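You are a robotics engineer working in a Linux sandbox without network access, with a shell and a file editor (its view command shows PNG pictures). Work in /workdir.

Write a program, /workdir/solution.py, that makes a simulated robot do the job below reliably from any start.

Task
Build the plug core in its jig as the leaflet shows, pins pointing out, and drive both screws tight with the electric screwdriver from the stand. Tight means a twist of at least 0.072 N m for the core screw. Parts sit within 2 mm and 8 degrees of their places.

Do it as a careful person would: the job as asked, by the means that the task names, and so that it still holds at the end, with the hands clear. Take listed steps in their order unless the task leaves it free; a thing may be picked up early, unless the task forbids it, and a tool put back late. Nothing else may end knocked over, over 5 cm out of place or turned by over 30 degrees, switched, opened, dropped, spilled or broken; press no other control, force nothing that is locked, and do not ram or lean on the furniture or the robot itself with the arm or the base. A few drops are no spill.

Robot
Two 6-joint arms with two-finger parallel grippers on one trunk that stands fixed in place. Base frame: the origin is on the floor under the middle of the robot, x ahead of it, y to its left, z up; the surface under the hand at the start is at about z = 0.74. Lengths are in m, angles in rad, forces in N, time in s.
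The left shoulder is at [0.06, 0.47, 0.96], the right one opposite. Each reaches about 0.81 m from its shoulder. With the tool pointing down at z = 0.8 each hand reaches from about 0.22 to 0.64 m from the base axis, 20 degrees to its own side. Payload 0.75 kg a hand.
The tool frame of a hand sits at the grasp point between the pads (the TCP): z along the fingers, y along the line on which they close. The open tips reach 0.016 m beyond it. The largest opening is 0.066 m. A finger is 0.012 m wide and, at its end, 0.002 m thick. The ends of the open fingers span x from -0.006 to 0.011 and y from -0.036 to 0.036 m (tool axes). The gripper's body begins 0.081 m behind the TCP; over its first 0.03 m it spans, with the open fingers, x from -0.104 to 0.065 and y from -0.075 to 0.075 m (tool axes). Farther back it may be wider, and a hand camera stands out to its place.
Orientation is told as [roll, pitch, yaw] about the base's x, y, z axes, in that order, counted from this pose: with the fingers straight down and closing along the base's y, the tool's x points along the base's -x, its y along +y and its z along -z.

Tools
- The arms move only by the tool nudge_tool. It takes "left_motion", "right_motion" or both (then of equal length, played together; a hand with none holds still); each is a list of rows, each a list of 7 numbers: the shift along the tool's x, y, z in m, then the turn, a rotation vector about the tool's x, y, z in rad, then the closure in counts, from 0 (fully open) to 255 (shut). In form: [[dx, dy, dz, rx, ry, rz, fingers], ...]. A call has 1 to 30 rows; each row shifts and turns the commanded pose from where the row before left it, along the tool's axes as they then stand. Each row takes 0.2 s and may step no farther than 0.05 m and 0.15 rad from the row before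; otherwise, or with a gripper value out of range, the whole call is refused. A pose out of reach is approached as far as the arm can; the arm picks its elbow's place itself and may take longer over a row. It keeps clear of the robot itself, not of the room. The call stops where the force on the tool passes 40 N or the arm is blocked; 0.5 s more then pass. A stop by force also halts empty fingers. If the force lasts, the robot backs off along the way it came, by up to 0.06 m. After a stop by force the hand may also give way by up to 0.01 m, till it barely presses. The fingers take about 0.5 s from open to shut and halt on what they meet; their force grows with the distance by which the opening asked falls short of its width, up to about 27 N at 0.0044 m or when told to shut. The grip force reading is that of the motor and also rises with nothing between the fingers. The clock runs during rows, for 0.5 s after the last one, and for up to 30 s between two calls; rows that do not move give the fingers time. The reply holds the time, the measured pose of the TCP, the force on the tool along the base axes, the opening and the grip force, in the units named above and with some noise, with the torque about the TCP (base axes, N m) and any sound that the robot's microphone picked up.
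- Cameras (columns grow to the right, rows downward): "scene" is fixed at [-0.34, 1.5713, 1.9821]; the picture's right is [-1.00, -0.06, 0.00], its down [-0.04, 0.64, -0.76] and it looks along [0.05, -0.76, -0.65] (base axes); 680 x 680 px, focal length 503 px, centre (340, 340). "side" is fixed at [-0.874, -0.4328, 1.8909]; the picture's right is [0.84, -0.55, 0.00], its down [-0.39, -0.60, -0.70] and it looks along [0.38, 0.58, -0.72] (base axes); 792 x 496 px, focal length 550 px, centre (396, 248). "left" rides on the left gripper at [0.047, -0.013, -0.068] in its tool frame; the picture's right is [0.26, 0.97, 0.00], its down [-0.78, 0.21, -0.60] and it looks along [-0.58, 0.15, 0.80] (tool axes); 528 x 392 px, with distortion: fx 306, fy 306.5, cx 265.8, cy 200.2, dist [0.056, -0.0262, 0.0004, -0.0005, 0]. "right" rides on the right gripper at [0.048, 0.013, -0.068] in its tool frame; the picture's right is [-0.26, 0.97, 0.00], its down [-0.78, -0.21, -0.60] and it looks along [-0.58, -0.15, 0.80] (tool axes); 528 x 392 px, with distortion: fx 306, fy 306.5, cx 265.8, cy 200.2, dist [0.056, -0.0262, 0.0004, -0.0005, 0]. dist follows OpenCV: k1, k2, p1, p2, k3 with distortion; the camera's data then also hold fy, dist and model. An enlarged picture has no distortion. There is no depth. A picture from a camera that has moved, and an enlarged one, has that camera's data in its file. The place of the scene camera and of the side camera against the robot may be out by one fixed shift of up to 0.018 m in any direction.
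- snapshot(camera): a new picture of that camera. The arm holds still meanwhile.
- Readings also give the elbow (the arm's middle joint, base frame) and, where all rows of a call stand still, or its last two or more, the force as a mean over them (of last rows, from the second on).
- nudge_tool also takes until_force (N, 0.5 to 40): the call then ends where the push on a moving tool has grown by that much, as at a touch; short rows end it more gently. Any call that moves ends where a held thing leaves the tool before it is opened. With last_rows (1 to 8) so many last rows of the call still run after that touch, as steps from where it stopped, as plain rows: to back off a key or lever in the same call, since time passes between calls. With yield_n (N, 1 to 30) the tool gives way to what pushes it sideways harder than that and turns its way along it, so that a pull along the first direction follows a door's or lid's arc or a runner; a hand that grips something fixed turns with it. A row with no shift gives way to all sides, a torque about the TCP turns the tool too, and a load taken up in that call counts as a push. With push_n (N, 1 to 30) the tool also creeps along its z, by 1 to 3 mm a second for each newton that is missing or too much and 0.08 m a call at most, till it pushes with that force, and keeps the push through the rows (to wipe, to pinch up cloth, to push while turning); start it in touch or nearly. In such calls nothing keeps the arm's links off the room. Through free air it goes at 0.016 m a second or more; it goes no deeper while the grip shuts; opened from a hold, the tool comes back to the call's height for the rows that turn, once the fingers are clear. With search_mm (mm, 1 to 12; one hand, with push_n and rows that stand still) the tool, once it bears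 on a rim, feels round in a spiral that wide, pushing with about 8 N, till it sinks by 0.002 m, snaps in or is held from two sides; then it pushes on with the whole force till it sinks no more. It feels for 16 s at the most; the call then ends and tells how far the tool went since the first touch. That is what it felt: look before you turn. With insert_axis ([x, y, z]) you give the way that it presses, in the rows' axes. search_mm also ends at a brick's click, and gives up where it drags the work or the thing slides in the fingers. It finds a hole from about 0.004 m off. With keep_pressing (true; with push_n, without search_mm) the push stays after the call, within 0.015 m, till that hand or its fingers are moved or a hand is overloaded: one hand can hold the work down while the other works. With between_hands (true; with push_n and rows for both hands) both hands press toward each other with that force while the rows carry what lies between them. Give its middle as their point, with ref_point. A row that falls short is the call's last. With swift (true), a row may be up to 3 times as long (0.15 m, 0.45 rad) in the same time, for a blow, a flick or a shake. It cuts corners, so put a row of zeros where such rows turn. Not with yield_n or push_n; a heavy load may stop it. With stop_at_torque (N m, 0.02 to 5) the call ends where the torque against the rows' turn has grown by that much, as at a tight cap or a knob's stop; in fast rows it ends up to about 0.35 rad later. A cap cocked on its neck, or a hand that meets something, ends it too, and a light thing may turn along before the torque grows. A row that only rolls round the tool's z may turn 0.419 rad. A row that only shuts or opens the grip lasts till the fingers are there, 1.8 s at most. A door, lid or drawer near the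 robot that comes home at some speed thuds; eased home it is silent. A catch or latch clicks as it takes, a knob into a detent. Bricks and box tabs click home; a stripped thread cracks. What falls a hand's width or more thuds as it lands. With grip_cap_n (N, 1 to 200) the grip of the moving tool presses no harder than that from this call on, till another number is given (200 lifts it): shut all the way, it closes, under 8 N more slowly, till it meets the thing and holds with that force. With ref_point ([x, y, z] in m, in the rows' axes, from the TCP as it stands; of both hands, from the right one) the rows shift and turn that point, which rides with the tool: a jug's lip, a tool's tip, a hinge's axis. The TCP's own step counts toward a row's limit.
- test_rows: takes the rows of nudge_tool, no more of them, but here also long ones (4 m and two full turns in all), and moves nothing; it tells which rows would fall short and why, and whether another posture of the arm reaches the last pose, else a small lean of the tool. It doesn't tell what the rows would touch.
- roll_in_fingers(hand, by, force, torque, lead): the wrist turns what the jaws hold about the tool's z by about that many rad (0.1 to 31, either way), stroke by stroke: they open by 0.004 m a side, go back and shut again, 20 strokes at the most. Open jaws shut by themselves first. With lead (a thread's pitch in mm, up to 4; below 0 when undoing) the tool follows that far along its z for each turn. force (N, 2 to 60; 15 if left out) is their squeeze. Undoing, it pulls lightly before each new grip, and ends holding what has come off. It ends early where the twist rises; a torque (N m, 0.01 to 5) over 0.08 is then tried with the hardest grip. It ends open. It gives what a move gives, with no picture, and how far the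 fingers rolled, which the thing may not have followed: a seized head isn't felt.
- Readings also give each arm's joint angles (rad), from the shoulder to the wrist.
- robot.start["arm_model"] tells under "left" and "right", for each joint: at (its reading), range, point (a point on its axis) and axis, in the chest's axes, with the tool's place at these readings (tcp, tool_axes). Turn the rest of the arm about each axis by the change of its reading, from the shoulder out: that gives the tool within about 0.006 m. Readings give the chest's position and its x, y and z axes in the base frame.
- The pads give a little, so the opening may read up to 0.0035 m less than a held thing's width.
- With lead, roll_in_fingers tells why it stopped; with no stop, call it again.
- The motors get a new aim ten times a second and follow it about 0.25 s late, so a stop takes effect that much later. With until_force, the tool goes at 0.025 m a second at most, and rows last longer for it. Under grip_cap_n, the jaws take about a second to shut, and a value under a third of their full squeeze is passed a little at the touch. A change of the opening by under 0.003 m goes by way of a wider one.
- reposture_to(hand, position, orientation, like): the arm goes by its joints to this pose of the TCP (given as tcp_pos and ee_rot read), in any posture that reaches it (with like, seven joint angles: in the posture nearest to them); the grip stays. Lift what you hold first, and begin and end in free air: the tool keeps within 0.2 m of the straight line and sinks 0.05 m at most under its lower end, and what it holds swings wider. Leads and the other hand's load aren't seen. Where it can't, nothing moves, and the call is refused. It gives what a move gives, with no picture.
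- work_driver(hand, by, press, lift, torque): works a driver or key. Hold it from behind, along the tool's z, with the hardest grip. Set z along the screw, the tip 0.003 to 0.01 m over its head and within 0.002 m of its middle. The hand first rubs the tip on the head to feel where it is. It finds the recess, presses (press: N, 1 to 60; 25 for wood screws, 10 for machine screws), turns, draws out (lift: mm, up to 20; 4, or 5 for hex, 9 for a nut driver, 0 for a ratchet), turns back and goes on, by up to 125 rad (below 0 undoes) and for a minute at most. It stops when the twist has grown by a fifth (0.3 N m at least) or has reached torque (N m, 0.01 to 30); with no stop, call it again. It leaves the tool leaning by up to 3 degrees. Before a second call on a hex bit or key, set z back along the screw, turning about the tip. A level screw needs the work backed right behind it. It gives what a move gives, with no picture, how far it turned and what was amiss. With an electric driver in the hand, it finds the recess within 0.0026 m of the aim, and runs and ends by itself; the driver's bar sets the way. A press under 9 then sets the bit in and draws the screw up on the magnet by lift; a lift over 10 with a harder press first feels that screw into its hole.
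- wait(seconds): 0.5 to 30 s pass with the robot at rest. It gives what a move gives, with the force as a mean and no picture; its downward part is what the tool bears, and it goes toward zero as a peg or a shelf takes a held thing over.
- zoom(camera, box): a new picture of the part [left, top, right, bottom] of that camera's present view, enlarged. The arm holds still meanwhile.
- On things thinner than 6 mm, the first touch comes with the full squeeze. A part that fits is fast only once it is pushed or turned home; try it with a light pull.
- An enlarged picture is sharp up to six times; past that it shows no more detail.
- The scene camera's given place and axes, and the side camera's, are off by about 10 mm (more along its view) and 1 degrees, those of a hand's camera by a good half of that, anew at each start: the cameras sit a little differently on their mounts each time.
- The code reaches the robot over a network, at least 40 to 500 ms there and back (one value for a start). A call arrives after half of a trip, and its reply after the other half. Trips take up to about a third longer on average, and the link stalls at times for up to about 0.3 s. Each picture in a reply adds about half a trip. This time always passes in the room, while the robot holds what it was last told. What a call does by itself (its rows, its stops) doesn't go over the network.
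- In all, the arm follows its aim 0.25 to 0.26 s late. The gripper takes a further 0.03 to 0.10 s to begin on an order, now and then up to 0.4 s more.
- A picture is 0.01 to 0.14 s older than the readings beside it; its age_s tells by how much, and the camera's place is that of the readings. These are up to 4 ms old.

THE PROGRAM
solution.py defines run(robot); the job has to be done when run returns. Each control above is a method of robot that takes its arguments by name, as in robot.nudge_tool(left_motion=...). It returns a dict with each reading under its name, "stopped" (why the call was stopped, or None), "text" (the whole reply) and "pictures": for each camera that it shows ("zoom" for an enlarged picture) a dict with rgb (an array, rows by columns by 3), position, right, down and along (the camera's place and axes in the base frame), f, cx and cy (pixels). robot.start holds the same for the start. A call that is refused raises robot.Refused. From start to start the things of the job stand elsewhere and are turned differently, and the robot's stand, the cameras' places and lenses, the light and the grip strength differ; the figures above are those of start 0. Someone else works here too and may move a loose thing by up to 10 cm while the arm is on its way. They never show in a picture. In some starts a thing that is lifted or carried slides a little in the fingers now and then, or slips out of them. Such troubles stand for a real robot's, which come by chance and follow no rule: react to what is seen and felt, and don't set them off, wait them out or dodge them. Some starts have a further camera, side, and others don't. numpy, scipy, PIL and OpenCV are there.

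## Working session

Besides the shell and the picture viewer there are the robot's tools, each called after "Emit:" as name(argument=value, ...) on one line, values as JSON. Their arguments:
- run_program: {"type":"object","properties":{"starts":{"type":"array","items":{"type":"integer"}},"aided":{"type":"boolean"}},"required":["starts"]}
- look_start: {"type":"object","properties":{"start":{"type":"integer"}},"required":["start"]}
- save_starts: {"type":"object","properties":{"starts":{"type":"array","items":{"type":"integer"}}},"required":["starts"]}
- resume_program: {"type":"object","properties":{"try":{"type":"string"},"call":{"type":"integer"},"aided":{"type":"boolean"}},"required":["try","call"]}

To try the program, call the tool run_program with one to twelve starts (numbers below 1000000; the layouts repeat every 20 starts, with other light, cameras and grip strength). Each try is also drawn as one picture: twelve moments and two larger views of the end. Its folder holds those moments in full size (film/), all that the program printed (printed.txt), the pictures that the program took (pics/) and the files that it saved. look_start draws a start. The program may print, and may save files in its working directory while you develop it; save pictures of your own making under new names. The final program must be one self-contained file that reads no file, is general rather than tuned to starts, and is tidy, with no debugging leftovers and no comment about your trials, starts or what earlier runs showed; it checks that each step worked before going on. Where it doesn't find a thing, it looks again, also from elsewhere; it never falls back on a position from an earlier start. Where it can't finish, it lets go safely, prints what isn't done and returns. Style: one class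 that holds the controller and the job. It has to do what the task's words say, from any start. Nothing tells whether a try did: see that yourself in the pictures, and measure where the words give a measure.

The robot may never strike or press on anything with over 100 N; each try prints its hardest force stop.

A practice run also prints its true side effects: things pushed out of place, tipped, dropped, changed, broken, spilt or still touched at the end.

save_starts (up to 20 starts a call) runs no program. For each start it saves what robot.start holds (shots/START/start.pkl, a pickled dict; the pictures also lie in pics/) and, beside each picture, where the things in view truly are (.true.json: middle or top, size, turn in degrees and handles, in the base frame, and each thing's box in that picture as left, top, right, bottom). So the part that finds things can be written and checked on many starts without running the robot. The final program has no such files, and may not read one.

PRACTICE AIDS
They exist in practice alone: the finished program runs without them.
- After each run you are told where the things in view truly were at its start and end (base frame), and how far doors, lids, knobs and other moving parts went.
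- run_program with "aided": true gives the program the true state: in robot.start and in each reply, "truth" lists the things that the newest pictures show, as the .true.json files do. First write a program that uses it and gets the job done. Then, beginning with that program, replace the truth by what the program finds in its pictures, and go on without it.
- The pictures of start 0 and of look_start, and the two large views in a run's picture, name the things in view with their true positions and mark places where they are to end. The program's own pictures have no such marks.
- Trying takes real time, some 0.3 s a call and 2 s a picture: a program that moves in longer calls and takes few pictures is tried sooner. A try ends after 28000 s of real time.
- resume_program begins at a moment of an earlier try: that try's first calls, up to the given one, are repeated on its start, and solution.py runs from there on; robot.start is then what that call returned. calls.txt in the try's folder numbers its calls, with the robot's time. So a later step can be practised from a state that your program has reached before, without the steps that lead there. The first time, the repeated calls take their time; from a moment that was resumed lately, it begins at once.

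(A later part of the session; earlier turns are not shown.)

Emit:
run_program(starts=[107,131,136,122,125,128,129,130,135,139], aided=true)

```text
start 107: the program ran to its end; ended at 1063 s after 775 calls; force stops 0; side effects: none; picture: runs/044_start107/film.png
truly, at the start (base frame, m): core shell middle [0.373, 0.324, 0.75], turned -95.0 degrees; core cover middle [0.389, 0.23, 0.752], turned 53.0 degrees; prong carrier middle [0.264, -0.168, 0.752], turned -97.0 degrees; electric cross screwdriver middle [0.439, -0.18, 0.899], turned -90.0 degrees; core parts holder middle [0.284, -0.184, 0.745], turned -97.0 degrees; shell tray middle [0.369, 0.277, 0.747], turned -95.0 degrees; core leaflet middle [0.615, 0.152, 0.873], turned -77.0 degrees
truly, at the end (base frame, m): core shell middle [0.37, 0.035, 0.758], turned -90.0 degrees; core cover middle [0.37, 0.035, 0.768], turned -91.0 degrees; prong carrier middle [0.37, 0.004, 0.764], turned -91.0 degrees; core screw middle [0.387, 0.039, 0.769], turned -41.0 degrees; core screw middle [0.354, 0.04, 0.769], turned -11.0 degrees; rocker switch middle [0.275, 0.565, 0.765], turned -90.0 degrees; cord inlet middle [0.275, 0.507, 0.755], turned -90.0 degrees; safety shutter middle [0.34, 0.507, 0.75], turned -90.0 degrees; safety shutter middle [0.34, 0.565, 0.75], turned -90.0 degrees; strip parts tray middle [0.345, 0.565, 0.747], turned -90.0 degrees; surge module middle [0.275, 0.623, 0.754], turned -90.0 degrees; socket face middle [0.409, 0.507, 0.75], turned -90.0 degrees; socket face middle [0.409, 0.565, 0.75], turned -90.0 degrees; safety shutter middle [0.34, 0.623, 0.75], turned -90.0 degrees; socket face middle [0.409, 0.623, 0.75], turned -90.0 degrees; shell tray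 middle [0.369, 0.277, 0.747], turned -95.0 degrees
truly, parts that move: way bar (green end pushed in: it drives in; red: o slides from -5 (shut) to 5 (open) mm: 5 at the start, 5 to 5 on the way, 5 at the end; electric cross screwdriver shaft turns from 0 (shut) to 360 (open) degrees: 0 at the start, -9397 to 0.1 on the way, -9397 at the end
The plug core is built and both screws are tight.

start 131: the program ran to its end; ended at 1162 s after 762 calls; force stops 0; side effects: none; picture: runs/044_start131/film.png
truly, at the start (base frame, m): core shell middle [0.384, 0.267, 0.75], turned 154.0 degrees; core cover middle [0.315, 0.138, 0.752], turned -83.0 degrees; contact fork middle [0.388, -0.095, 0.752], turned -94.0 degrees; contact fork middle [0.384, -0.147, 0.752], turned -94.0 degrees; divider middle [0.38, -0.201, 0.752], turned -94.0 degrees; thermal cutout middle [0.235, -0.149, 0.748], turned -136.0 degrees; prong carrier middle [0.341, -0.131, 0.752], turned -94.0 degrees; core screw middle [0.338, -0.176, 0.755], turned -94.0 degrees; core screw middle [0.336, -0.208, 0.755], turned -94.0 degrees; electric cross screwdriver middle [0.489, -0.18, 0.899], turned -90.0 degrees; way bar (green end pushed in: it drives in; red: o middle [0.484, -0.18, 0.848], slid to 0.005 (shut -0.005, open 0.005); electric cross screwdriver shaft middle [0.49, -0.18, 0.795], turned to 0.0 degrees (shut 0.0, open 360.0); shell tray middle [0.344, 0.204, 0.747], turned -119.0 degrees; core parts holder middle [0.362, -0.146, 0.745], turned -94.0 degrees; core leaflet middle [0.636, 0.235, 0.873], turned -93.0 degrees
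truly, at the end (base frame, m): core shell middle [0.42, 0.035, 0.758], turned -89.0 degrees; core cover middle [0.42, 0.036, 0.768], turned -89.0 degrees; contact fork middle [0.427, 0.034, 0.764], turned -90.0 degrees; contact fork middle [0.413, 0.033, 0.764], turned -89.0 degrees; divider middle [0.42, 0.034, 0.764], turned -89.0 degrees; thermal cutout middle [0.419, 0.054, 0.764], turned 90.0 degrees; prong carrier middle [0.421, 0.004, 0.764], turned -90.0 degrees; core screw middle [0.436, 0.04, 0.769], turned 79.0 degrees; core screw middle [0.403, 0.04, 0.769], turned 46.0 degrees; rocker switch middle [0.325, 0.565, 0.765], turned -90.0 degrees; cord inlet middle [0.325, 0.507, 0.755], turned -90.0 degrees; surge module middle [0.325, 0.623, 0.754], turned -90.0 degrees; safety shutter middle [0.39, 0.507, 0.75], turned -90.0 degrees; safety shutter middle [0.39, 0.565, 0.75], turned -90.0 degrees; strip parts tray middle [0.395, 0.565, 0.747], turned -90.0 degrees; safety shutter middle [0.39, 0.623, 0.75], turned -90.0 degrees
truly, parts that move: way bar (green end pushed in: it drives in; red: o slides from -5 (shut) to 5 (open) mm: 5 at the start, 5 to 5 on the way, 5 at the end; electric cross screwdriver shaft turns from 0 (shut) to 360 (open) degrees: 0 at the start, -9516.5 to 0 on the way, -9516.3 at the end
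The plug core is built and both screws are tight.

start 136: the program ran to its end; ended at 1557 s after 721 calls; force stops 0; side effects: none; picture: runs/044_start136/film.png
truly, at the start (base frame, m): core shell middle [0.342, 0.274, 0.75], turned -19.0 degrees; core cover middle [0.273, 0.204, 0.752], turned 130.0 degrees; contact fork middle [0.25, -0.006, 0.752], turned -79.0 degrees; contact fork middle [0.26, -0.057, 0.752], turned -79.0 degrees; divider middle [0.27, -0.11, 0.752], turned -79.0 degrees; thermal cutout middle [0.416, -0.078, 0.748], turned -152.0 degrees; prong carrier middle [0.214, -0.053, 0.752], turned -79.0 degrees; core screw middle [0.223, -0.097, 0.755], turned -79.0 degrees; core screw middle [0.229, -0.128, 0.755], turned -79.0 degrees; electric cross screwdriver middle [0.439, -0.18, 0.899], turned -90.0 degrees; way bar (green end pushed in: it drives in; red: o middle [0.434, -0.18, 0.848], slid to 0.005 (shut -0.005, open 0.005); core parts holder middle [0.238, -0.061, 0.745], turned -79.0 degrees; shell tray middle [0.312, 0.251, 0.747], turned -111.0 degrees; core leaflet middle [0.553, 0.143, 0.873], turned -93.0 degrees
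truly, at the end (base frame, m): core shell middle [0.37, 0.034, 0.758], turned -90.0 degrees; core cover middle [0.273, 0.204, 0.752], turned 130.0 degrees; contact fork middle [0.377, 0.033, 0.764], turned -90.0 degrees; contact fork middle [0.364, 0.033, 0.764], turned -90.0 degrees; divider middle [0.371, 0.034, 0.764], turned 90.0 degrees; thermal cutout middle [0.37, 0.053, 0.764], turned -91.0 degrees; prong carrier middle [0.214, -0.051, 0.752], turned -78.0 degrees; core screw middle [0.223, -0.095, 0.755], turned -79.0 degrees; core screw middle [0.229, -0.127, 0.755], turned -78.0 degrees; rocker switch middle [0.275, 0.565, 0.765], turned -90.0 degrees; cord inlet middle [0.275, 0.507, 0.755], turned -90.0 degrees; safety shutter middle [0.34, 0.507, 0.75], turned -90.0 degrees; safety shutter middle [0.34, 0.565, 0.75], turned -90.0 degrees; strip parts tray middle [0.345, 0.565, 0.747], turned -90.0 degrees; surge module middle [0.275, 0.623, 0.754], turned -90.0 degrees; socket face middle [0.409, 0.507, 0.75], turned -90.0 degrees
truly, parts that move: way bar (green end pushed in: it drives in; red: o slides from -5 (shut) to 5 (open) mm: 5 at the start, 5 to 5 on the way, 5 at the end; electric cross screwdriver shaft turns from 0 (shut) to 360 (open) degrees: 0 at the start, 0 to 0 on the way, 0 at the end
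Mishap: stopped in row 1 (right hand): the held thing left the tool; the commanded pose is now the measured one
Mishap: no hand can get at the carrier
Mishap: no hand can get at the carrier
Mishap: no hand can get at the carrier
Mishap: no hand can get at the carrier
Mishap: no hand can get at the carrier
Mishap: no hand can get at the carrier
Mishap: no hand can get at the carrier
Mishap: no hand can get at the carrier
Mishap: no hand can get at the carrier
Mishap: no hand can get at the carrier
Mishap: no hand can get at the carrier
Mishap: no hand can get at the carrier
t
    raise RuntimeError("too many mishaps in one step")
RuntimeError: too many mishaps in one step

Not done: the carrier is not fitted; the cover is not fitted; the first screw is not fitted; the second screw is not fitted; the first screw is not tight; the second screw is not tight

start 122: the program ran to its end; ended at 1180 s after 736 calls; force stops 0; side effects: none; picture: runs/044_start122/film.png
truly, at the start (base frame, m): core shell middle [0.426, 0.254, 0.75], turned -149.0 degrees; core cover middle [0.46, 0.173, 0.752], turned -59.0 degrees; contact fork middle [0.4, -0.082, 0.752], turned -87.0 degrees; contact fork middle [0.403, -0.134, 0.752], turned -87.0 degrees; divider middle [0.407, -0.188, 0.752], turned -87.0 degrees; thermal cutout middle [0.468, -0.263, 0.748], turned 56.0 degrees; prong carrier middle [0.359, -0.124, 0.752], turned -87.0 degrees; core screw middle [0.362, -0.169, 0.755], turned -87.0 degrees; core screw middle [0.363, -0.201, 0.755], turned -87.0 degrees; electric cross screwdriver middle [0.589, -0.23, 0.899], turned -90.0 degrees; way bar (green end pushed in: it drives in; red: o middle [0.584, -0.23, 0.848], slid to 0.005 (shut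 -0.005, open 0.005); electric cross screwdriver shaft middle [0.59, -0.23, 0.795], turned to 0.0 degrees (shut 0.0, open 360.0); core parts holder middle [0.382, -0.135, 0.745], turned -87.0 degrees; shell tray middle [0.435, 0.214, 0.747], turned -59.0 degrees
truly, at the end (base frame, m): core shell middle [0.52, -0.015, 0.758], turned -91.0 degrees; core cover middle [0.519, -0.014, 0.768], turned -91.0 degrees; contact fork middle [0.527, -0.017, 0.764], turned -89.0 degrees; contact fork middle [0.513, -0.016, 0.764], turned -91.0 degrees; divider middle [0.52, -0.015, 0.764], turned -89.0 degrees; prong carrier middle [0.519, -0.046, 0.764], turned -92.0 degrees; core screw middle [0.536, -0.01, 0.769], turned 97.0 degrees; core screw middle [0.503, -0.01, 0.769], turned 106.0 degrees; rocker switch middle [0.425, 0.515, 0.765], turned -90.0 degrees; surge module middle [0.425, 0.573, 0.754], turned -90.0 degrees; cord inlet middle [0.425, 0.457, 0.755], turned -90.0 degrees; safety shutter middle [0.49, 0.515, 0.75], turned -90.0 degrees; safety shutter middle [0.49, 0.573, 0.75], turned -90.0 degrees; safety shutter middle [0.49, 0.457, 0.75], turned -90.0 degrees; strip parts tray middle [0.495, 0.515, 0.747], turned -90.0 degrees; socket face middle [0.559, 0.515, 0.75], turned -90.0 degrees
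truly, parts that move: way bar (green end pushed in: it drives in; red: o slides from -5 (shut) to 5 (open) mm: 5 at the start, 5 to 5 on the way, 5 at the end; electric cross screwdriver shaft turns from 0 (shut) to 360 (open) degrees: 0 at the start, -10904.4 to 0.1 on the way, -10904.4 at the end
The plug core is built and both screws are tight.

start 125: the program ran to its end; ended at 1164 s after 761 calls; force stops 0; side effects: none; picture: runs/044_start125/film.png
truly, at the start (base frame, m): core shell middle [0.429, 0.208, 0.75], turned 178.0 degrees; core cover middle [0.388, 0.094, 0.752], turned -105.0 degrees; contact fork middle [0.409, -0.202, 0.752], turned -78.0 degrees; contact fork middle [0.42, -0.252, 0.752], turned -78.0 degrees; divider middle [0.431, -0.305, 0.752], turned -78.0 degrees; thermal cutout middle [0.504, -0.364, 0.748], turned -55.0 degrees; prong carrier middle [0.374, -0.249, 0.752], turned -78.0 degrees; core screw middle [0.384, -0.293, 0.755], turned -78.0 degrees; core screw middle [0.391, -0.324, 0.755], turned -78.0 degrees; electric cross screwdriver middle [0.539, -0.28, 0.899], turned -90.0 degrees; way bar (green end pushed in: it drives in; red: o middle [0.534, -0.28, 0.848], slid to 0.005 (shut -0.005, open 0.005); shell tray middle [0.401, 0.14, 0.747], turned -105.0 degrees; core parts holder middle [0.398, -0.257, 0.745], turned -78.0 degrees; core leaflet middle [0.703, 0.034, 0.873], turned -94.0 degrees
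truly, at the end (base frame, m): core shell middle [0.47, -0.065, 0.758], turned -90.0 degrees; core cover middle [0.47, -0.064, 0.768], turned -90.0 degrees; divider middle [0.47, -0.066, 0.764], turned -90.0 degrees; prong carrier middle [0.47, -0.095, 0.764], turned -90.0 degrees; core screw middle [0.486, -0.06, 0.769], turned 19.0 degrees; core screw middle [0.453, -0.06, 0.769], turned 18.0 degrees; rocker switch middle [0.375, 0.465, 0.765], turned -90.0 degrees; surge module middle [0.375, 0.523, 0.754], turned -90.0 degrees; cord inlet middle [0.375, 0.408, 0.755], turned -90.0 degrees; safety shutter middle [0.44, 0.523, 0.75], turned -90.0 degrees; safety shutter middle [0.44, 0.465, 0.75], turned -90.0 degrees; strip parts tray middle [0.445, 0.465, 0.747], turned -90.0 degrees; safety shutter middle [0.44, 0.407, 0.75], turned -90.0 degrees; socket face middle [0.509, 0.523, 0.75], turned -90.0 degrees; socket face middle [0.509, 0.465, 0.75], turned -90.0 degrees; electric cross screwdriver middle [0.542, -0.278, 0.899], turned -90.0 degrees
truly, parts that move: way bar (green end pushed in: it drives in; red: o slides from -5 (shut) to 5 (open) mm: 5 at the start, 5 to 5 on the way, 5 at the end; electric cross screwdriver shaft turns from 0 (shut) to 360 (open) degrees: 0 at the start, -9547.9 to 0 on the way, -9547.7 at the end
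The plug core is built and both screws are tight.

start 128: the program ran to its end; ended at 1257 s after 761 calls; force stops 0; side effects: none; picture: runs/044_start128/film.png
truly, at the start (base frame, m): core shell middle [0.321, 0.252, 0.75], turned -25.0 degrees; core cover middle [0.329, 0.143, 0.752], turned -45.0 degrees; thermal cutout middle [0.366, -0.299, 0.748], turned -48.0 degrees; prong carrier middle [0.263, -0.147, 0.752], turned -98.0 degrees; electric cross screwdriver middle [0.489, -0.18, 0.899], turned -90.0 degrees; core parts holder middle [0.283, -0.163, 0.745], turned -98.0 degrees; shell tray middle [0.324, 0.188, 0.747], turned -101.0 degrees; core leaflet middle [0.662, 0.143, 0.873], turned -109.0 degrees
truly, at the end (base frame, m): core shell middle [0.42, 0.035, 0.758], turned -91.0 degrees; core cover middle [0.42, 0.036, 0.768], turned -90.0 degrees; prong carrier middle [0.419, 0.005, 0.764], turned -90.0 degrees; core screw middle [0.437, 0.04, 0.769], turned 139.0 degrees; core screw middle [0.404, 0.04, 0.769], turned 141.0 degrees; rocker switch middle [0.325, 0.565, 0.765], turned -90.0 degrees; cord inlet middle [0.325, 0.507, 0.755], turned -90.0 degrees; surge module middle [0.325, 0.623, 0.754], turned -90.0 degrees; safety shutter middle [0.39, 0.507, 0.75], turned -90.0 degrees; safety shutter middle [0.39, 0.565, 0.75], turned -90.0 degrees; strip parts tray middle [0.395, 0.565, 0.747], turned -90.0 degrees; safety shutter middle [0.39, 0.623, 0.75], turned -90.0 degrees; socket face middle [0.459, 0.507, 0.75], turned -90.0 degrees; socket face middle [0.459, 0.565, 0.75], turned -90.0 degrees; socket face middle [0.459, 0.623, 0.75], turned -90.0 degrees; electric cross screwdriver middle [0.49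, -0.179, 0.899], turned -90.0 degrees
truly, parts that move: way bar (green end pushed in: it drives in; red: o slides from -5 (shut) to 5 (open) mm: 5 at the start, 5 to 5 on the way, 5 at the end; electric cross screwdriver shaft turns from 0 (shut) to 360 (open) degrees: 0 at the start, -11131.2 to 0 on the way, -11131.2 at the end
Mishap: there is no room for that grip on the carrier
Mishap: there is no room for that grip on the carrier
The plug core is built and both screws are tight.

start 129: the program ran to its end; ended at 1472 s after 899 calls; force stops 0; side effects: none; picture: runs/044_start129/film.png
truly, at the start (base frame, m): core shell middle [0.484, 0.32, 0.75], turned -81.0 degrees; core cover middle [0.478, 0.201, 0.752], turned 36.0 degrees; contact fork middle [0.467, -0.114, 0.752], turned -104.0 degrees; contact fork middle [0.455, -0.165, 0.752], turned -104.0 degrees; divider middle [0.442, -0.217, 0.752], turned -104.0 degrees; thermal cutout middle [0.341, 0.152, 0.748], turned 40.0 degrees; prong carrier middle [0.415, -0.141, 0.752], turned -104.0 degrees; core screw middle [0.404, -0.185, 0.755], turned -104.0 degrees; electric cross screwdriver middle [0.539, -0.18, 0.899], turned -90.0 degrees; way bar (green end pushed in: it drives in; red: o middle [0.534, -0.18, 0.848], slid to 0.005 (shut -0.005, open 0.005); electric cross screwdriver shaft middle [0.54, -0.18, 0.795], turned to 0.0 degrees (shut 0.0, open 360.0); core parts holder middle [0.433, -0.159, 0.745], turned -104.0 degrees; shell tray middle [0.463, 0.254, 0.747], turned -101.0 degrees
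truly, at the end (base frame, m): core shell middle [0.47, 0.035, 0.758], turned -90.0 degrees; core cover middle [0.47, 0.036, 0.768], turned -88.0 degrees; contact fork middle [0.463, 0.034, 0.764], turned -90.0 degrees; thermal cutout middle [0.469, 0.054, 0.764], turned 89.0 degrees; prong carrier middle [0.469, 0.004, 0.764], turned -91.0 degrees; core screw middle [0.486, 0.04, 0.769], turned 89.0 degrees; core screw middle [0.453, 0.04, 0.769], turned 44.0 degrees; rocker switch middle [0.375, 0.565, 0.765], turned -90.0 degrees; cord inlet middle [0.375, 0.507, 0.755], turned -90.0 degrees; surge module middle [0.375, 0.623, 0.754], turned -90.0 degrees; safety shutter middle [0.44, 0.507, 0.75], turned -90.0 degrees; safety shutter middle [0.44, 0.565, 0.75], turned -90.0 degrees; strip parts tray middle [0.445, 0.565, 0.747], turned -90.0 degrees; safety shutter middle [0.44, 0.623, 0.75], turned -90.0 degrees; socket face middle [0.509, 0.507, 0.75], turned -90.0 degrees; socket face middle [0.509, 0.565, 0.75], turned -90.0 degrees
truly, parts that move: way bar (green end pushed in: it drives in; red: o slides from -5 (shut) to 5 (open) mm: 5 at the start, 5 to 5 on the way, 5 at the end; electric cross screwdriver shaft turns from 0 (shut) to 360 (open) degrees: 0 at the start, -9849.3 to 0 on the way, -9849.2 at the end
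Mishap: the fingers missed the shell
Mishap: there is no room for that grip on the first screw
The plug core is built and both screws are tight.

start 130: the program ran to its end; ended at 1146 s after 848 calls; force stops 0; side effects: none; picture: runs/044_start130/film.png
truly, at the start (base frame, m): core shell middle [0.486, 0.375, 0.75], turned -77.0 degrees; core cover middle [0.507, 0.282, 0.752], turned -77.0 degrees; contact fork middle [0.412, -0.066, 0.752], turned -116.0 degrees; contact fork middle [0.389, -0.113, 0.752], turned -116.0 degrees; divider middle [0.365, -0.161, 0.752], turned -116.0 degrees; thermal cutout middle [0.277, 0.138, 0.748], turned 86.0 degrees; prong carrier middle [0.355, -0.082, 0.752], turned -116.0 degrees; core screw middle [0.335, -0.122, 0.755], turned -116.0 degrees; core screw middle [0.321, -0.151, 0.755], turned -116.0 degrees; electric cross screwdriver middle [0.539, -0.13, 0.899], turned -90.0 degrees; core parts holder middle [0.369, -0.103, 0.745], turned -116.0 degrees; way bar (green end pushed in: it drives in; red: o middle [0.534, -0.13, 0.848], slid to 0.005 (shut -0.005, open 0.005); shell tray middle [0.496, 0.329, 0.747], turned -77.0 degrees; electric cross screwdriver shaft middle [0.54, -0.13, 0.795], turned to 0.0 degrees (shut 0.0, open 360.0)
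truly, at the end (base frame, m): core shell middle [0.47, 0.085, 0.758], turned -90.0 degrees; core cover middle [0.47, 0.086, 0.768], turned -90.0 degrees; contact fork middle [0.477, 0.084, 0.764], turned -90.0 degrees; contact fork middle [0.463, 0.083, 0.764], turned -89.0 degrees; prong carrier middle [0.47, 0.054, 0.764], turned -91.0 degrees; core screw middle [0.486, 0.089, 0.769], turned -34.0 degrees; core screw middle [0.453, 0.09, 0.769], turned -40.0 degrees; cord inlet middle [0.375, 0.557, 0.755], turned -90.0 degrees; rocker switch middle [0.375, 0.615, 0.765], turned -90.0 degrees; safety shutter middle [0.44, 0.557, 0.75], turned -90.0 degrees; surge module middle [0.375, 0.673, 0.754], turned -90.0 degrees; safety shutter middle [0.44, 0.615, 0.75], turned -90.0 degrees; strip parts tray middle [0.445, 0.615, 0.747], turned -90.0 degrees; socket face middle [0.509, 0.557, 0.75], turned -90.0 degrees; socket face middle [0.509, 0.615, 0.75], turned -90.0 degrees; socket face middle [0.509, 0.673, 0.75], turned -90.0 degrees
truly, parts that move: way bar (green end pushed in: it drives in; red: o slides from -5 (shut) to 5 (open) mm: 5 at the start, 5 to 5 on the way, 5 at the end; electric cross screwdriver shaft turns from 0 (shut) to 360 (open) degrees: 0 at the start, -9265.6 to 0 on the way, -9265.5 at the end
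The plug core is built and both screws are tight.

start 135: the program ran to its end; ended at 1199 s after 824 calls; force stops 0; side effects: none; picture: runs/044_start135/film.png
truly, at the start (base frame, m): core shell middle [0.455, 0.241, 0.75], turned 68.0 degrees; core cover middle [0.426, 0.164, 0.752], turned -104.0 degrees; contact fork middle [0.358, -0.124, 0.752], turned -68.0 degrees; divider middle [0.398, -0.222, 0.752], turned -68.0 degrees; prong carrier middle [0.332, -0.176, 0.752], turned -68.0 degrees; electric cross screwdriver middle [0.539, -0.23, 0.899], turned -90.0 degrees; way bar (green end pushed in: it drives in; red: o middle [0.534, -0.23, 0.848], slid to 0.005 (shut -0.005, open 0.005); shell tray middle [0.438, 0.21, 0.747], turned -104.0 degrees; core parts holder middle [0.357, -0.18, 0.745], turned -68.0 degrees; core leaflet middle [0.747, 0.076, 0.873], turned -75.0 degrees
truly, at the end (base frame, m): core shell middle [0.47, -0.015, 0.758], turned -91.0 degrees; core cover middle [0.47, -0.014, 0.768], turned -91.0 degrees; contact fork middle [0.477, -0.017, 0.764], turned 90.0 degrees; prong carrier middle [0.47, -0.046, 0.764], turned -91.0 degrees; core screw middle [0.487, -0.01, 0.769], turned -47.0 degrees; core screw middle [0.454, -0.01, 0.769], turned -3.0 degrees; rocker switch middle [0.375, 0.515, 0.765], turned -90.0 degrees; cord inlet middle [0.375, 0.458, 0.755], turned -90.0 degrees; strip parts tray middle [0.445, 0.515, 0.747], turned -90.0 degrees; socket face middle [0.509, 0.515, 0.75], turned -90.0 degrees; socket face middle [0.509, 0.573, 0.75], turned -90.0 degrees; socket face middle [0.509, 0.457, 0.75], turned -90.0 degrees; electric cross screwdriver middle [0.54, -0.227,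 0.899], turned -90.0 degrees
truly, parts that move: way bar (green end pushed in: it drives in; red: o slides from -5 (shut) to 5 (open) mm: 5 at the start, 5 to 5 on the way, 5 at the end; electric cross screwdriver shaft turns from 0 (shut) to 360 (open) degrees: 0 at the start, -9648.3 to 0 on the way, -9648.2 at the end
The plug core is built and both screws are tight.

start 139: the program ran to its end; ended at 1255 s after 859 calls; force stops 0; side effects: none; picture: runs/044_start139/film.png
truly, at the start (base frame, m): core shell middle [0.464, 0.206, 0.75], turned -167.0 degrees; core cover middle [0.417, 0.104, 0.752], turned -157.0 degrees; contact fork middle [0.387, -0.198, 0.752], turned -59.0 degrees; contact fork middle [0.413, -0.243, 0.752], turned -59.0 degrees; divider middle [0.441, -0.289, 0.752], turned -59.0 degrees; thermal cutout middle [0.56, 0.048, 0.748], turned -90.0 degrees; prong carrier middle [0.369, -0.254, 0.752], turned -59.0 degrees; core screw middle [0.392, -0.293, 0.755], turned -59.0 degrees; core screw middle [0.408, -0.32, 0.755], turned -59.0 degrees; electric cross screwdriver middle [0.589, -0.28, 0.899], turned -90.0 degrees; way bar (green end pushed in: it drives in; red: o middle [0.584, -0.28, 0.848], slid to 0.005 (shut -0.005, open 0.005); core parts holder middle [0.394, -0.254, 0.745], turned -59.0 degrees; electric cross screwdriver shaft middle [0.59, -0.28, 0.795], turned to 0.0 degrees (shut 0.0, open 360.0); shell tray middle [0.449, 0.174, 0.747], turned -109.0 degrees
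truly, at the end (base frame, m): core shell middle [0.52, -0.065, 0.758], turned -91.0 degrees; core cover middle [0.52, -0.064, 0.768], turned -92.0 degrees; contact fork middle [0.527, -0.067, 0.764], turned 90.0 degrees; contact fork middle [0.513, -0.066, 0.764], turned 89.0 degrees; divider middle [0.52, -0.066, 0.764], turned -90.0 degrees; thermal cutout middle [0.52, -0.046, 0.764], turned -90.0 degrees; prong carrier middle [0.52, -0.096, 0.764], turned -92.0 degrees; core screw middle [0.537, -0.06, 0.769], turned -8.0 degrees; core screw middle [0.504, -0.06, 0.769], turned 80.0 degrees; rocker switch middle [0.425, 0.465, 0.765], turned -90.0 degrees; surge module middle [0.425, 0.523, 0.754], turned -90.0 degrees; cord inlet middle [0.425, 0.408, 0.755], turned -90.0 degrees; safety shutter middle [0.49, 0.523, 0.75], turned -90.0 degrees; safety shutter middle [0.49, 0.465, 0.75], turned -90.0 degrees; strip parts tray middle [0.495, 0.465, 0.747], turned -90.0 degrees; safety shutter middle [0.49, 0.407, 0.75], turned -90.0 degrees
truly, parts that move: way bar (green end pushed in: it drives in; red: o slides from -5 (shut) to 5 (open) mm: 5 at the start, 5 to 5 on the way, 5 at the end; electric cross screwdriver shaft turns from 0 (shut) to 360 (open) degrees: 0 at the start, -10283.6 to 0 on the way, -10283.5 at the end
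The plug core is built and both screws are tight.
```

```bash
cd /workdir; grep -n "PLATFORM" src/*.py; sed -n '/^def strain/,/^def [a-z]*_[a-z]*(.*never/p' src/d_arm.py | head -150; ls -d runs/*_start16 runs/*_start36; grep -h "PLAN" runs/03*_start36/log.txt runs/03*_start16/log.txt 2>/dev/null | cut -c1-160
```

```text
src/d_arm.py:12:PLATFORM_TOP, PLATFORM_EDGE = 0.842, 190
src/d_arm.py:126:    heights[:, :PLATFORM_EDGE] = PLATFORM_TOP
def strain(joints, slack=0.0):
    """A cost that rises near the ends of the joints' ranges and is infinite beyond them."""
    room = np.minimum(joints - LOWEST, HIGHEST - joints)
    return np.where(room.min(-1) > -min(slack, 0.05), 2 * np.sum(np.maximum(1 - room / 0.3, 0) ** 2, -1), np.inf)


def wrist_turn(name, start, end):
    """The cost of turning the wrist between two postures; the driver must not be swung over."""
    return (end - start) ** 2 @ (0, 0, 0, 1 if name == "driver" else 0.02, 0, 0.01)


def hand_pose(tip, heading, pitch):
    """The tool with its fingertips at a point; with pitch they lean away from the camera's side."""
    rotation = about_z(heading) @ about_y(-pitch) @ FINGERS_DOWN
    return frame(rotation, tip - rotation @ TIP)


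def raised(pose, height):
    return shifted(pose, height * UP)


def hand_points(opening):
    """Points on the fingertips, the fingers and the rest of the hand, in the tool's frame."""
    def fingers(heights):
        rims = [np.c_[finger_section(z, opening, side), [z] * 4] for z in heights for side in (1, -1)]
        return np.vstack([(rim * k + np.roll(rim, 1, 0) * (3 - k)) / 3 for rim in rims for k in range(3)])

    rail = lattice((-30, -5, 20), np.linspace(-75, 75, 9), (-81, -105))
    bracket = lattice((-104, -85, -65, -45), (-22, 0, 22), (-96, -120))
    camera = lattice((35, 62), (-28, -9, 9, 28), (-62, -95))
    wrist = np.vstack([np.c_[arc(35, count=8), [z] * 8] for z in range(-220, -110, 20)])
    return [points * MM for points in (fingers((15.5, 13, 10.5, 8, 5.5, 3)), fingers(range(-72, 1, 9)),
                                       np.vstack([rail, bracket, camera, wrist]))]


def forearm_points(hand, joints):
    """Points along the underside of the forearm, for many postures."""
    waist, shoulder, forearm = joints[:, :1], joints[:, 1:2], joints[:, 1:2] + joints[:, 2:3]
    along = np.linspace(0, FOREARM, 12)
    out = UPPER_ARM * np.sin(shoulder) + along * np.sin(forearm)
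    up = UPPER_ARM * np.cos(shoulder) + along * np.cos(forearm) - 0.035
    return np.concatenate([np.stack([out * np.cos(waist) - side * np.sin(waist),
                                     out * np.sin(waist) + side * np.cos(waist), up], -1)
                           for side in (-0.03, 0, 0.03)], 1) + SHOULDERS[hand]


# ---------------------------------------------------------------- room to move

def height_maps(bodies):
    """Heights over the bench in cells of a millimetre, widened by 0, 3, 10 and 22 cells."""
    above = frame(np.diag([1.0, -1.0, -1.0]), (0.45, 0, TABLE + 200))
    sheet = {"rgb": np.zeros((1600, 900, 0)), "f": 200 / MM, "centre": np.array([450.0, 800.0])}
    nearness = render(sheet, [dict(body, pose=inverse(above) @ body["pose"]) for body in bodies], GREEN)[1]
    heights = np.maximum(above[2, 3] - 1 / np.maximum(nearness, 1e-3), TABLE).astype(np.float32)
    heights[:, :PLATFORM_EDGE] = PLATFORM_TOP
    return [cv2.dilate(heights, np.ones((2 * cells + 1,) * 2, np.uint8)) for cells in (0, 3, 10, 22)]


def height_under(heights, points):
    columns = np.clip(np.rint(points[..., 0] / MM).astype(int), 0, heights.shape[1] - 1)
    rows = np.clip(np.rint(800 - points[..., 1] / MM).astype(int), 0, heights.shape[0] - 1)
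    return heights[rows, columns]


def headroom(heights, poses, points):
    """For each pose, how far the lowest of the points that it carries is above what lies under it."""
    placed = points @ poses[:, :3, :3].swapaxes(1, 2) + poses[:, None, :3, 3]
    return np.min(placed[..., 2] - height_under(heights, placed), 1)


# ---------------------------------------------------------------- ways to lie and to be held

ALIKE_AFTER = {"fork": 180, "divider": 180, "cutout": 180, "screw": 30, "tray": 180, "stand": 180}
SIDES = [(0, 0), (90, 0), (-90, 0), (180, 0), (0, -90), (0, 90)]
RESTS = {"fork": SIDES[:2] + SIDES[3:5], "divider": SIDES[:2], "carrier": SIDES[:5], "cutout": SIDES[:2] + SIDES[5:],
         "screw": [(83.6, 0), (180, 0)], "driver": SIDES[1:3] + SIDES[4:]}
PAD = TIP - 5 * MM * UP
TIP_CORNERS = TIP + np.array([(-5, 0, 0), (5, 0, 0)]) * MM


def symmetries(kind):
    """The moves after which a thing is the same as before."""
    flips = [np.eye(4)] + [frame(turn((np.pi, 0, 0)), 16 * MM * UP)] * (kind in ("divider", "cutout"))
    return [frame(about_z(angle * DEG)) @ flip for flip in flips for angle in range(0, 360, ALIKE_AFTER.get(kind, 360))]


def laid_down(kind, rotation):
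    """The thing in that attitude on a floor at z = 0, with its middle over the origin."""
    points = SHAPES[kind]["points"] @ rotation.T
    return frame(rotation, -np.r_[points.mean(0)[:2], points[:, 2].min()])


def laid_flat(pose, rest, floor):
    """The pose nearest to the given one in which a thing has that attitude on a floor of that height."""
    on_floor = pose @ inverse(rest)
    return frame(about_z(yaw_of(on_floor)), (*on_floor[:2, 3], floor)) @ rest


def resting_poses(kind):
    return [laid_down(kind, turn(np.r_[tilt, 0] * DEG)) for tilt in RESTS.get(kind, SIDES[:1])]


def leaning_poses(kind):
    """Attitudes some 25 degrees apart in which a thing may have come to lean against something."""
    steepest = 31 if size_of(kind) > 0.04 else 91 if kind in ("divider", "cutout") else 166
    sides = {"screw": 1, "fork": 180, "divider": 180, "cutout": 180}.get(kind, 360)
    return [laid_down(kind, turn((tilt * DEG, 0, 0)) @ about_z(side * DEG)) for tilt in range(15, steepest, 25)
            for side in np.arange(0, sides, min(60, 25 / np.sin(tilt * DEG)))]


def skewed(angle):
    """A sideways lean of the hand about its pads, in degrees; a part follows it when the fingers shut."""
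    return frame(turn((angle * DEG, 0, 0)), PAD) @ frame(None, -PAD)


def grips(across, width, cost, middle, leans, *levels):
    """Ways to pinch a thing along `across`, with the pads at `middle` (mm): the tool's pose, width and cost.

    A level is a direction that may be up, and how high the fingertips then are over the middle;
    the hand leans from the first such direction by each of the angles given.
    """
    up, ways = levels[0][0], []
    for side, lean in itertools.product((1, -1), leans):
        back = turn(lean * DEG * across) @ up
        rotation = np.c_[np.cross(back, side * across), side * across, -back]
        corners = (TIP_CORNERS - PAD) @ rotation.T
        pad = np.array(middle) * MM + sum((level * MM - min(corners @ way)) * way for way, level in levels)
        camera_low = rotation[:, 0] @ up < 0 and len(levels) == 1
        ways.append((frame(rotation, pad - rotation @ PAD), width, cost + (lean / (25 if camera_low else 40)) ** 2))
    return ways


def block_grips(size, middle, costs):
    """Grips on a block that has any side up, and those by which it can be tipped over onto the next side."""
    def level(up, depth):
        half = abs(up @ size) / 2
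        return up, max(half - depth, 0.8 - half)

    ways = []
    for across, width, cost in zip(np.eye(3), size, costs):
        for up in [turn(angle * DEG * across).round() @ np.roll(across, 1) for angle in range(0, 360, 90)]:
            if cost is None:
                break
            ways += grips(across, width, cost, middle, range(-48, 49, 6 if up[2] else 16), level(up, 8))
            ways += grips(across, width, cost + 2, middle, range(-48, 49, 8) if up[2] else (), level(up, 5.5))
            ways += grips(across, width, cost + 1, middle, range(36, 55, 3),
                          level(up, 10.5), level(np.cross(across, up), 10.5))
    return ways


runs/002_start16
runs/032_start36
runs/033_start36
[79] PLAN shell left lean 0 (np.int64(50), 0) at (334.5 275.2 743.8 | 0.0 0.0 -19.1) None 0.1s
[130] PLAN first fork left lean 1 (np.int64(22), 0) at (246.4 -5.7 744.1 | 0.7 0.0 -78.6) holder 0.2s
[195] PLAN second fork left lean 5 (np.int64(22), 0) at (255.8 -56.2 744.2 | -0.9 0.1 -78.0) holder 0.2s
[248] PLAN divider right lean 18 (np.int64(26), 0) at (266.6 -107.8 744.1 | -0.4 -0.1 -78.1) holder 0.2s
[316] PLAN cutout right lean 6 (np.int64(8), 0) at (412.5 -77.8 740.0 | 0.0 0.0 -152.6) None 16.2s
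[78] PLAN shell left lean 0 (np.int64(50), 0) at (335.0 275.1 743.7 | 0.0 0.0 -19.2) None 0.2s
[113] PLAN shell left lean 7 (np.int64(50), 0) at (360.3 210.9 750.9 | -4.5 18.5 -36.1) tray 0.2s
[158] PLAN first fork left lean 0 (np.int64(22), 0) at (245.5 -5.6 744.1 | 0.0 -0.0 -78.6) holder 0.2s
[208] PLAN second fork left lean 6 (np.int64(22), 0) at (255.6 -56.6 744.1 | -0.0 0.2 -78.3) holder 0.2s
[263] PLAN divider right lean 18 (np.int64(26), 0) at (265.8 -107.8 744.2 | 0.1 0.0 -78.5) holder 0.2s
[453] PLAN divider right lean 39 (np.int64(26), 0) at (267.1 81.6 741.5 | 90.0 0.0 -150.4) None 0.2s
[574] PLAN cutout right lean 24 (np.int64(8), 0) at (412.8 -78.4 740.0 | 0.0 0.0 -152.9) None 19.3s
[638] PLAN cutout left lean 0 (np.int64(12), 0) at (270.7 80.5 740.0 | 0.0 0.0 -150.5) None 0.2s
[695] PLAN carrier right lean 18 (np.int64(17), 12) at (207.3 -39.6 744.2 | -0.0 0.1 -80.4) holder 0.1s
[755] PLAN cover left lean 0 (np.int64(50), 0) at (270.9 203.1 744.2 | 0.0 0.0 130.1) None 0.1s
[836] PLAN first screw left lean 15 (np.float64(8.6), 0) at (219.6 -90.8 744.2 | -1.8 -3.2 -77.5) holder 0.5s
[897] PLAN second screw right lean 10 (np.float64(8.6), 0) at (227.3 -122.4 744.3 | -0.6 -2.1 -77.5) holder 0.5s
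[953] PLAN driver right lean 70 (np.int64(42), 0) at (437.4 -177.6 746.0 | 0.0 0.0 -89.7) stand 0.7s
```

```bash
cd /workdir; grep -c "SHORT" runs/044_*/log.txt; grep -h "SHORT" runs/044_*/log.txt | cut -c1-220; grep -c RESET runs/044_*/log.txt; cat dev/x.py; grep -h "PLAN\|MISHAP" runs/044_start136/log.txt | cut -c1-170 | head -20; grep -h "PLAN\|MISHAP" runs/044_start128/log.txt | cut -c1-170 | head -20
```

```text
runs/044_start107/log.txt:0
runs/044_start122/log.txt:0
runs/044_start125/log.txt:0
runs/044_start128/log.txt:0
runs/044_start129/log.txt:0
runs/044_start130/log.txt:0
runs/044_start131/log.txt:0
runs/044_start135/log.txt:0
runs/044_start136/log.txt:0
runs/044_start139/log.txt:0
runs/044_start107/log.txt:3
runs/044_start122/log.txt:4
runs/044_start125/log.txt:3
runs/044_start128/log.txt:4
runs/044_start129/log.txt:5
runs/044_start130/log.txt:5
runs/044_start131/log.txt:3
runs/044_start135/log.txt:4
runs/044_start136/log.txt:3
runs/044_start139/log.txt:3
def run(robot):
    j=Dev(Counted(robot)); h='left'
    for k in HANDS: j.reset_aim(k)
    j.travel(h,hand_pose((0.30,0.05,0.85),-1.4,0))
    def test(goal):
        st=step_between(forward(h,j.aim[h]),goal)
        return robot.test_rows(**{h+'_motion':[st.tolist()+[100]]})
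    r=test(hand_pose((0.30,0.05,0.80),-1.4,0)); print({k:v for k,v in r.items() if k not in('pictures','truth')})
    r=test(hand_pose((0.20,0.05,0.748),-1.4,0)); print(r['text']); ok=test(hand_pose((0.30,0.05,0.80),-1.4,0))['text']
    for head,pitch in ((-90,0),(-90,30),(-90,-30),(0,0),(0,20),(-170,0),(-170,-20),(-45,0),(-135,0)):
        j.travel(h,hand_pose((0.40,0.05,0.85),head*DEG,pitch*DEG))
        for z in (0.745,0.77):
            lo,hi=0.12,0.4
            for _ in range(8):
                x=(lo+hi)/2
                if test(hand_pose((x,0.05,z),head*DEG,pitch*DEG))['text']==ok: hi=x
                else: lo=x
            P=apply(hand_pose((hi,0.05,z),head*DEG,pitch*DEG),np.vstack(hand_points(40))); d=np.hypot(np.maximum(P[:,0]-.18,0),np.maximum(P[:,2]-.834,0))+np.minimum(np.maximum(P[:,0]-.18,P[:,2]-.834),0)
            print(head,pitch,z,'%.3f'%hi,'%.1f'%(d.min()*1000),P[d.argmin()]*1000)
    j.travel(h,hand_pose((0.26,0.05,0.80),-90*DEG,0))
    for x in (0.24,0.22,0.20,0.19,0.18,0.22):
        j.steer(h,[j.joints_for(h,hand_pose((x,0.05,0.78),-90*DEG,0))],False); print(x,j.reading['left_tcp_pos'],j.reading['left_contact_force'],[l for l in j.reading['text'].split('\n') if not l.startswith(('left_','right_','chest','time'))],[k for k in j.reading if not k.startswith(('left_','right_'))])
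[58] PLAN shell left lean 0 (np.int64(50), 0) at (332.4 278.2 743.9 | 0.0 0.0 -19.0) None 0.1s
[109] PLAN first fork left lean 0 (np.int64(22), 0) at (245.5 -4.5 744.0 | 0.0 -0.0 -78.8) holder 0.2s
[163] PLAN second fork left lean -0 (np.int64(22), 0) at (255.9 -55.4 744.1 | -0.0 0.1 -78.1) holder 0.2s
[217] PLAN divider right lean 18 (np.int64(26), 0) at (266.1 -107.6 744.2 | 0.1 0.0 -77.5) holder 0.2s
[285] PLAN cutout right lean 24 (np.int64(8), 0) at (412.0 -75.4 740.0 | 0.0 0.0 -152.3) None 18.4s
[340] PLAN cutout right lean 18 (np.int64(12), 0) at (360.8 -72.0 740.0 | 0.0 0.0 -150.0) None 0.2s
[378] MISHAP stopped in row 1 (right hand): the held thing left the tool; the commanded pose is now the measured one
[397] PLAN cutout right lean 24 (np.int64(12), 0) at (351.7 -140.0 740.0 | 0.0 0.0 -95.9) None 0.2s
[464] MISHAP no hand can get at the carrier
[483] MISHAP no hand can get at the carrier
[508] MISHAP no hand can get at the carrier
[524] MISHAP no hand can get at the carrier
[544] MISHAP no hand can get at the carrier
[564] MISHAP no hand can get at the carrier
[605] MISHAP no hand can get at the carrier
[621] MISHAP no hand can get at the carrier
[653] MISHAP no hand can get at the carrier
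[675] MISHAP no hand can get at the carrier
[700] MISHAP no hand can get at the carrier
[719] MISHAP no hand can get at the carrier
[85] PLAN shell left lean -6 (np.int64(50), 0) at (318.4 258.9 741.2 | 0.0 0.0 -25.3) None 0.1s
[151] PLAN first fork right lean -30 (np.int64(22), 0) at (314.4 -113.4 744.0 | -0.0 0.0 -97.8) holder 0.2s
[215] PLAN second fork right lean -24 (np.int64(22), 0) at (307.1 -164.8 744.0 | -0.0 0.0 -97.0) holder 0.2s
[275] PLAN divider right lean -24 (np.int64(26), 0) at (300.0 -218.8 744.0 | -0.0 0.1 -97.8) holder 0.2s
[329] PLAN cutout right lean 30 (np.int64(12), 0) at (420.3 -318.1 740.0 | 0.0 0.0 -56.5) None 0.2s
[390] PLAN carrier left lean 24 (np.int64(17), 0) at (265.9 -137.3 744.1 | 0.2 -0.3 -101.9) holder 0.1s
[393] MISHAP there is no room for that grip on the carrier
[398] PLAN carrier left lean 42 (np.int64(17), 0) at (266.6 -136.8 744.1 | -0.1 0.1 -98.5) holder 0.1s
[404] MISHAP there is no room for that grip on the carrier
[409] PLAN carrier left lean 48 (np.int64(17), 0) at (266.4 -136.4 744.1 | -0.4 -0.2 -97.6) holder 0.1s
[467] PLAN cover left lean -6 (np.int64(50), 0) at (329.2 150.4 739.6 | 0.0 0.0 -45.4) None 0.1s
[521] PLAN first screw right lean 24 (np.float64(8.6), 0) at (257.1 -190.0 744.2 | -0.5 -0.0 -98.5) holder 0.4s
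[582] PLAN second screw right lean 18 (np.float64(8.6), 0) at (253.7 -221.4 744.2 | 0.0 0.4 -98.0) holder 0.4s
[645] PLAN driver right lean 70 (np.int64(42), 0) at (492.2 -179.5 746.0 | 0.0 0.0 -90.0) stand 0.9s
```

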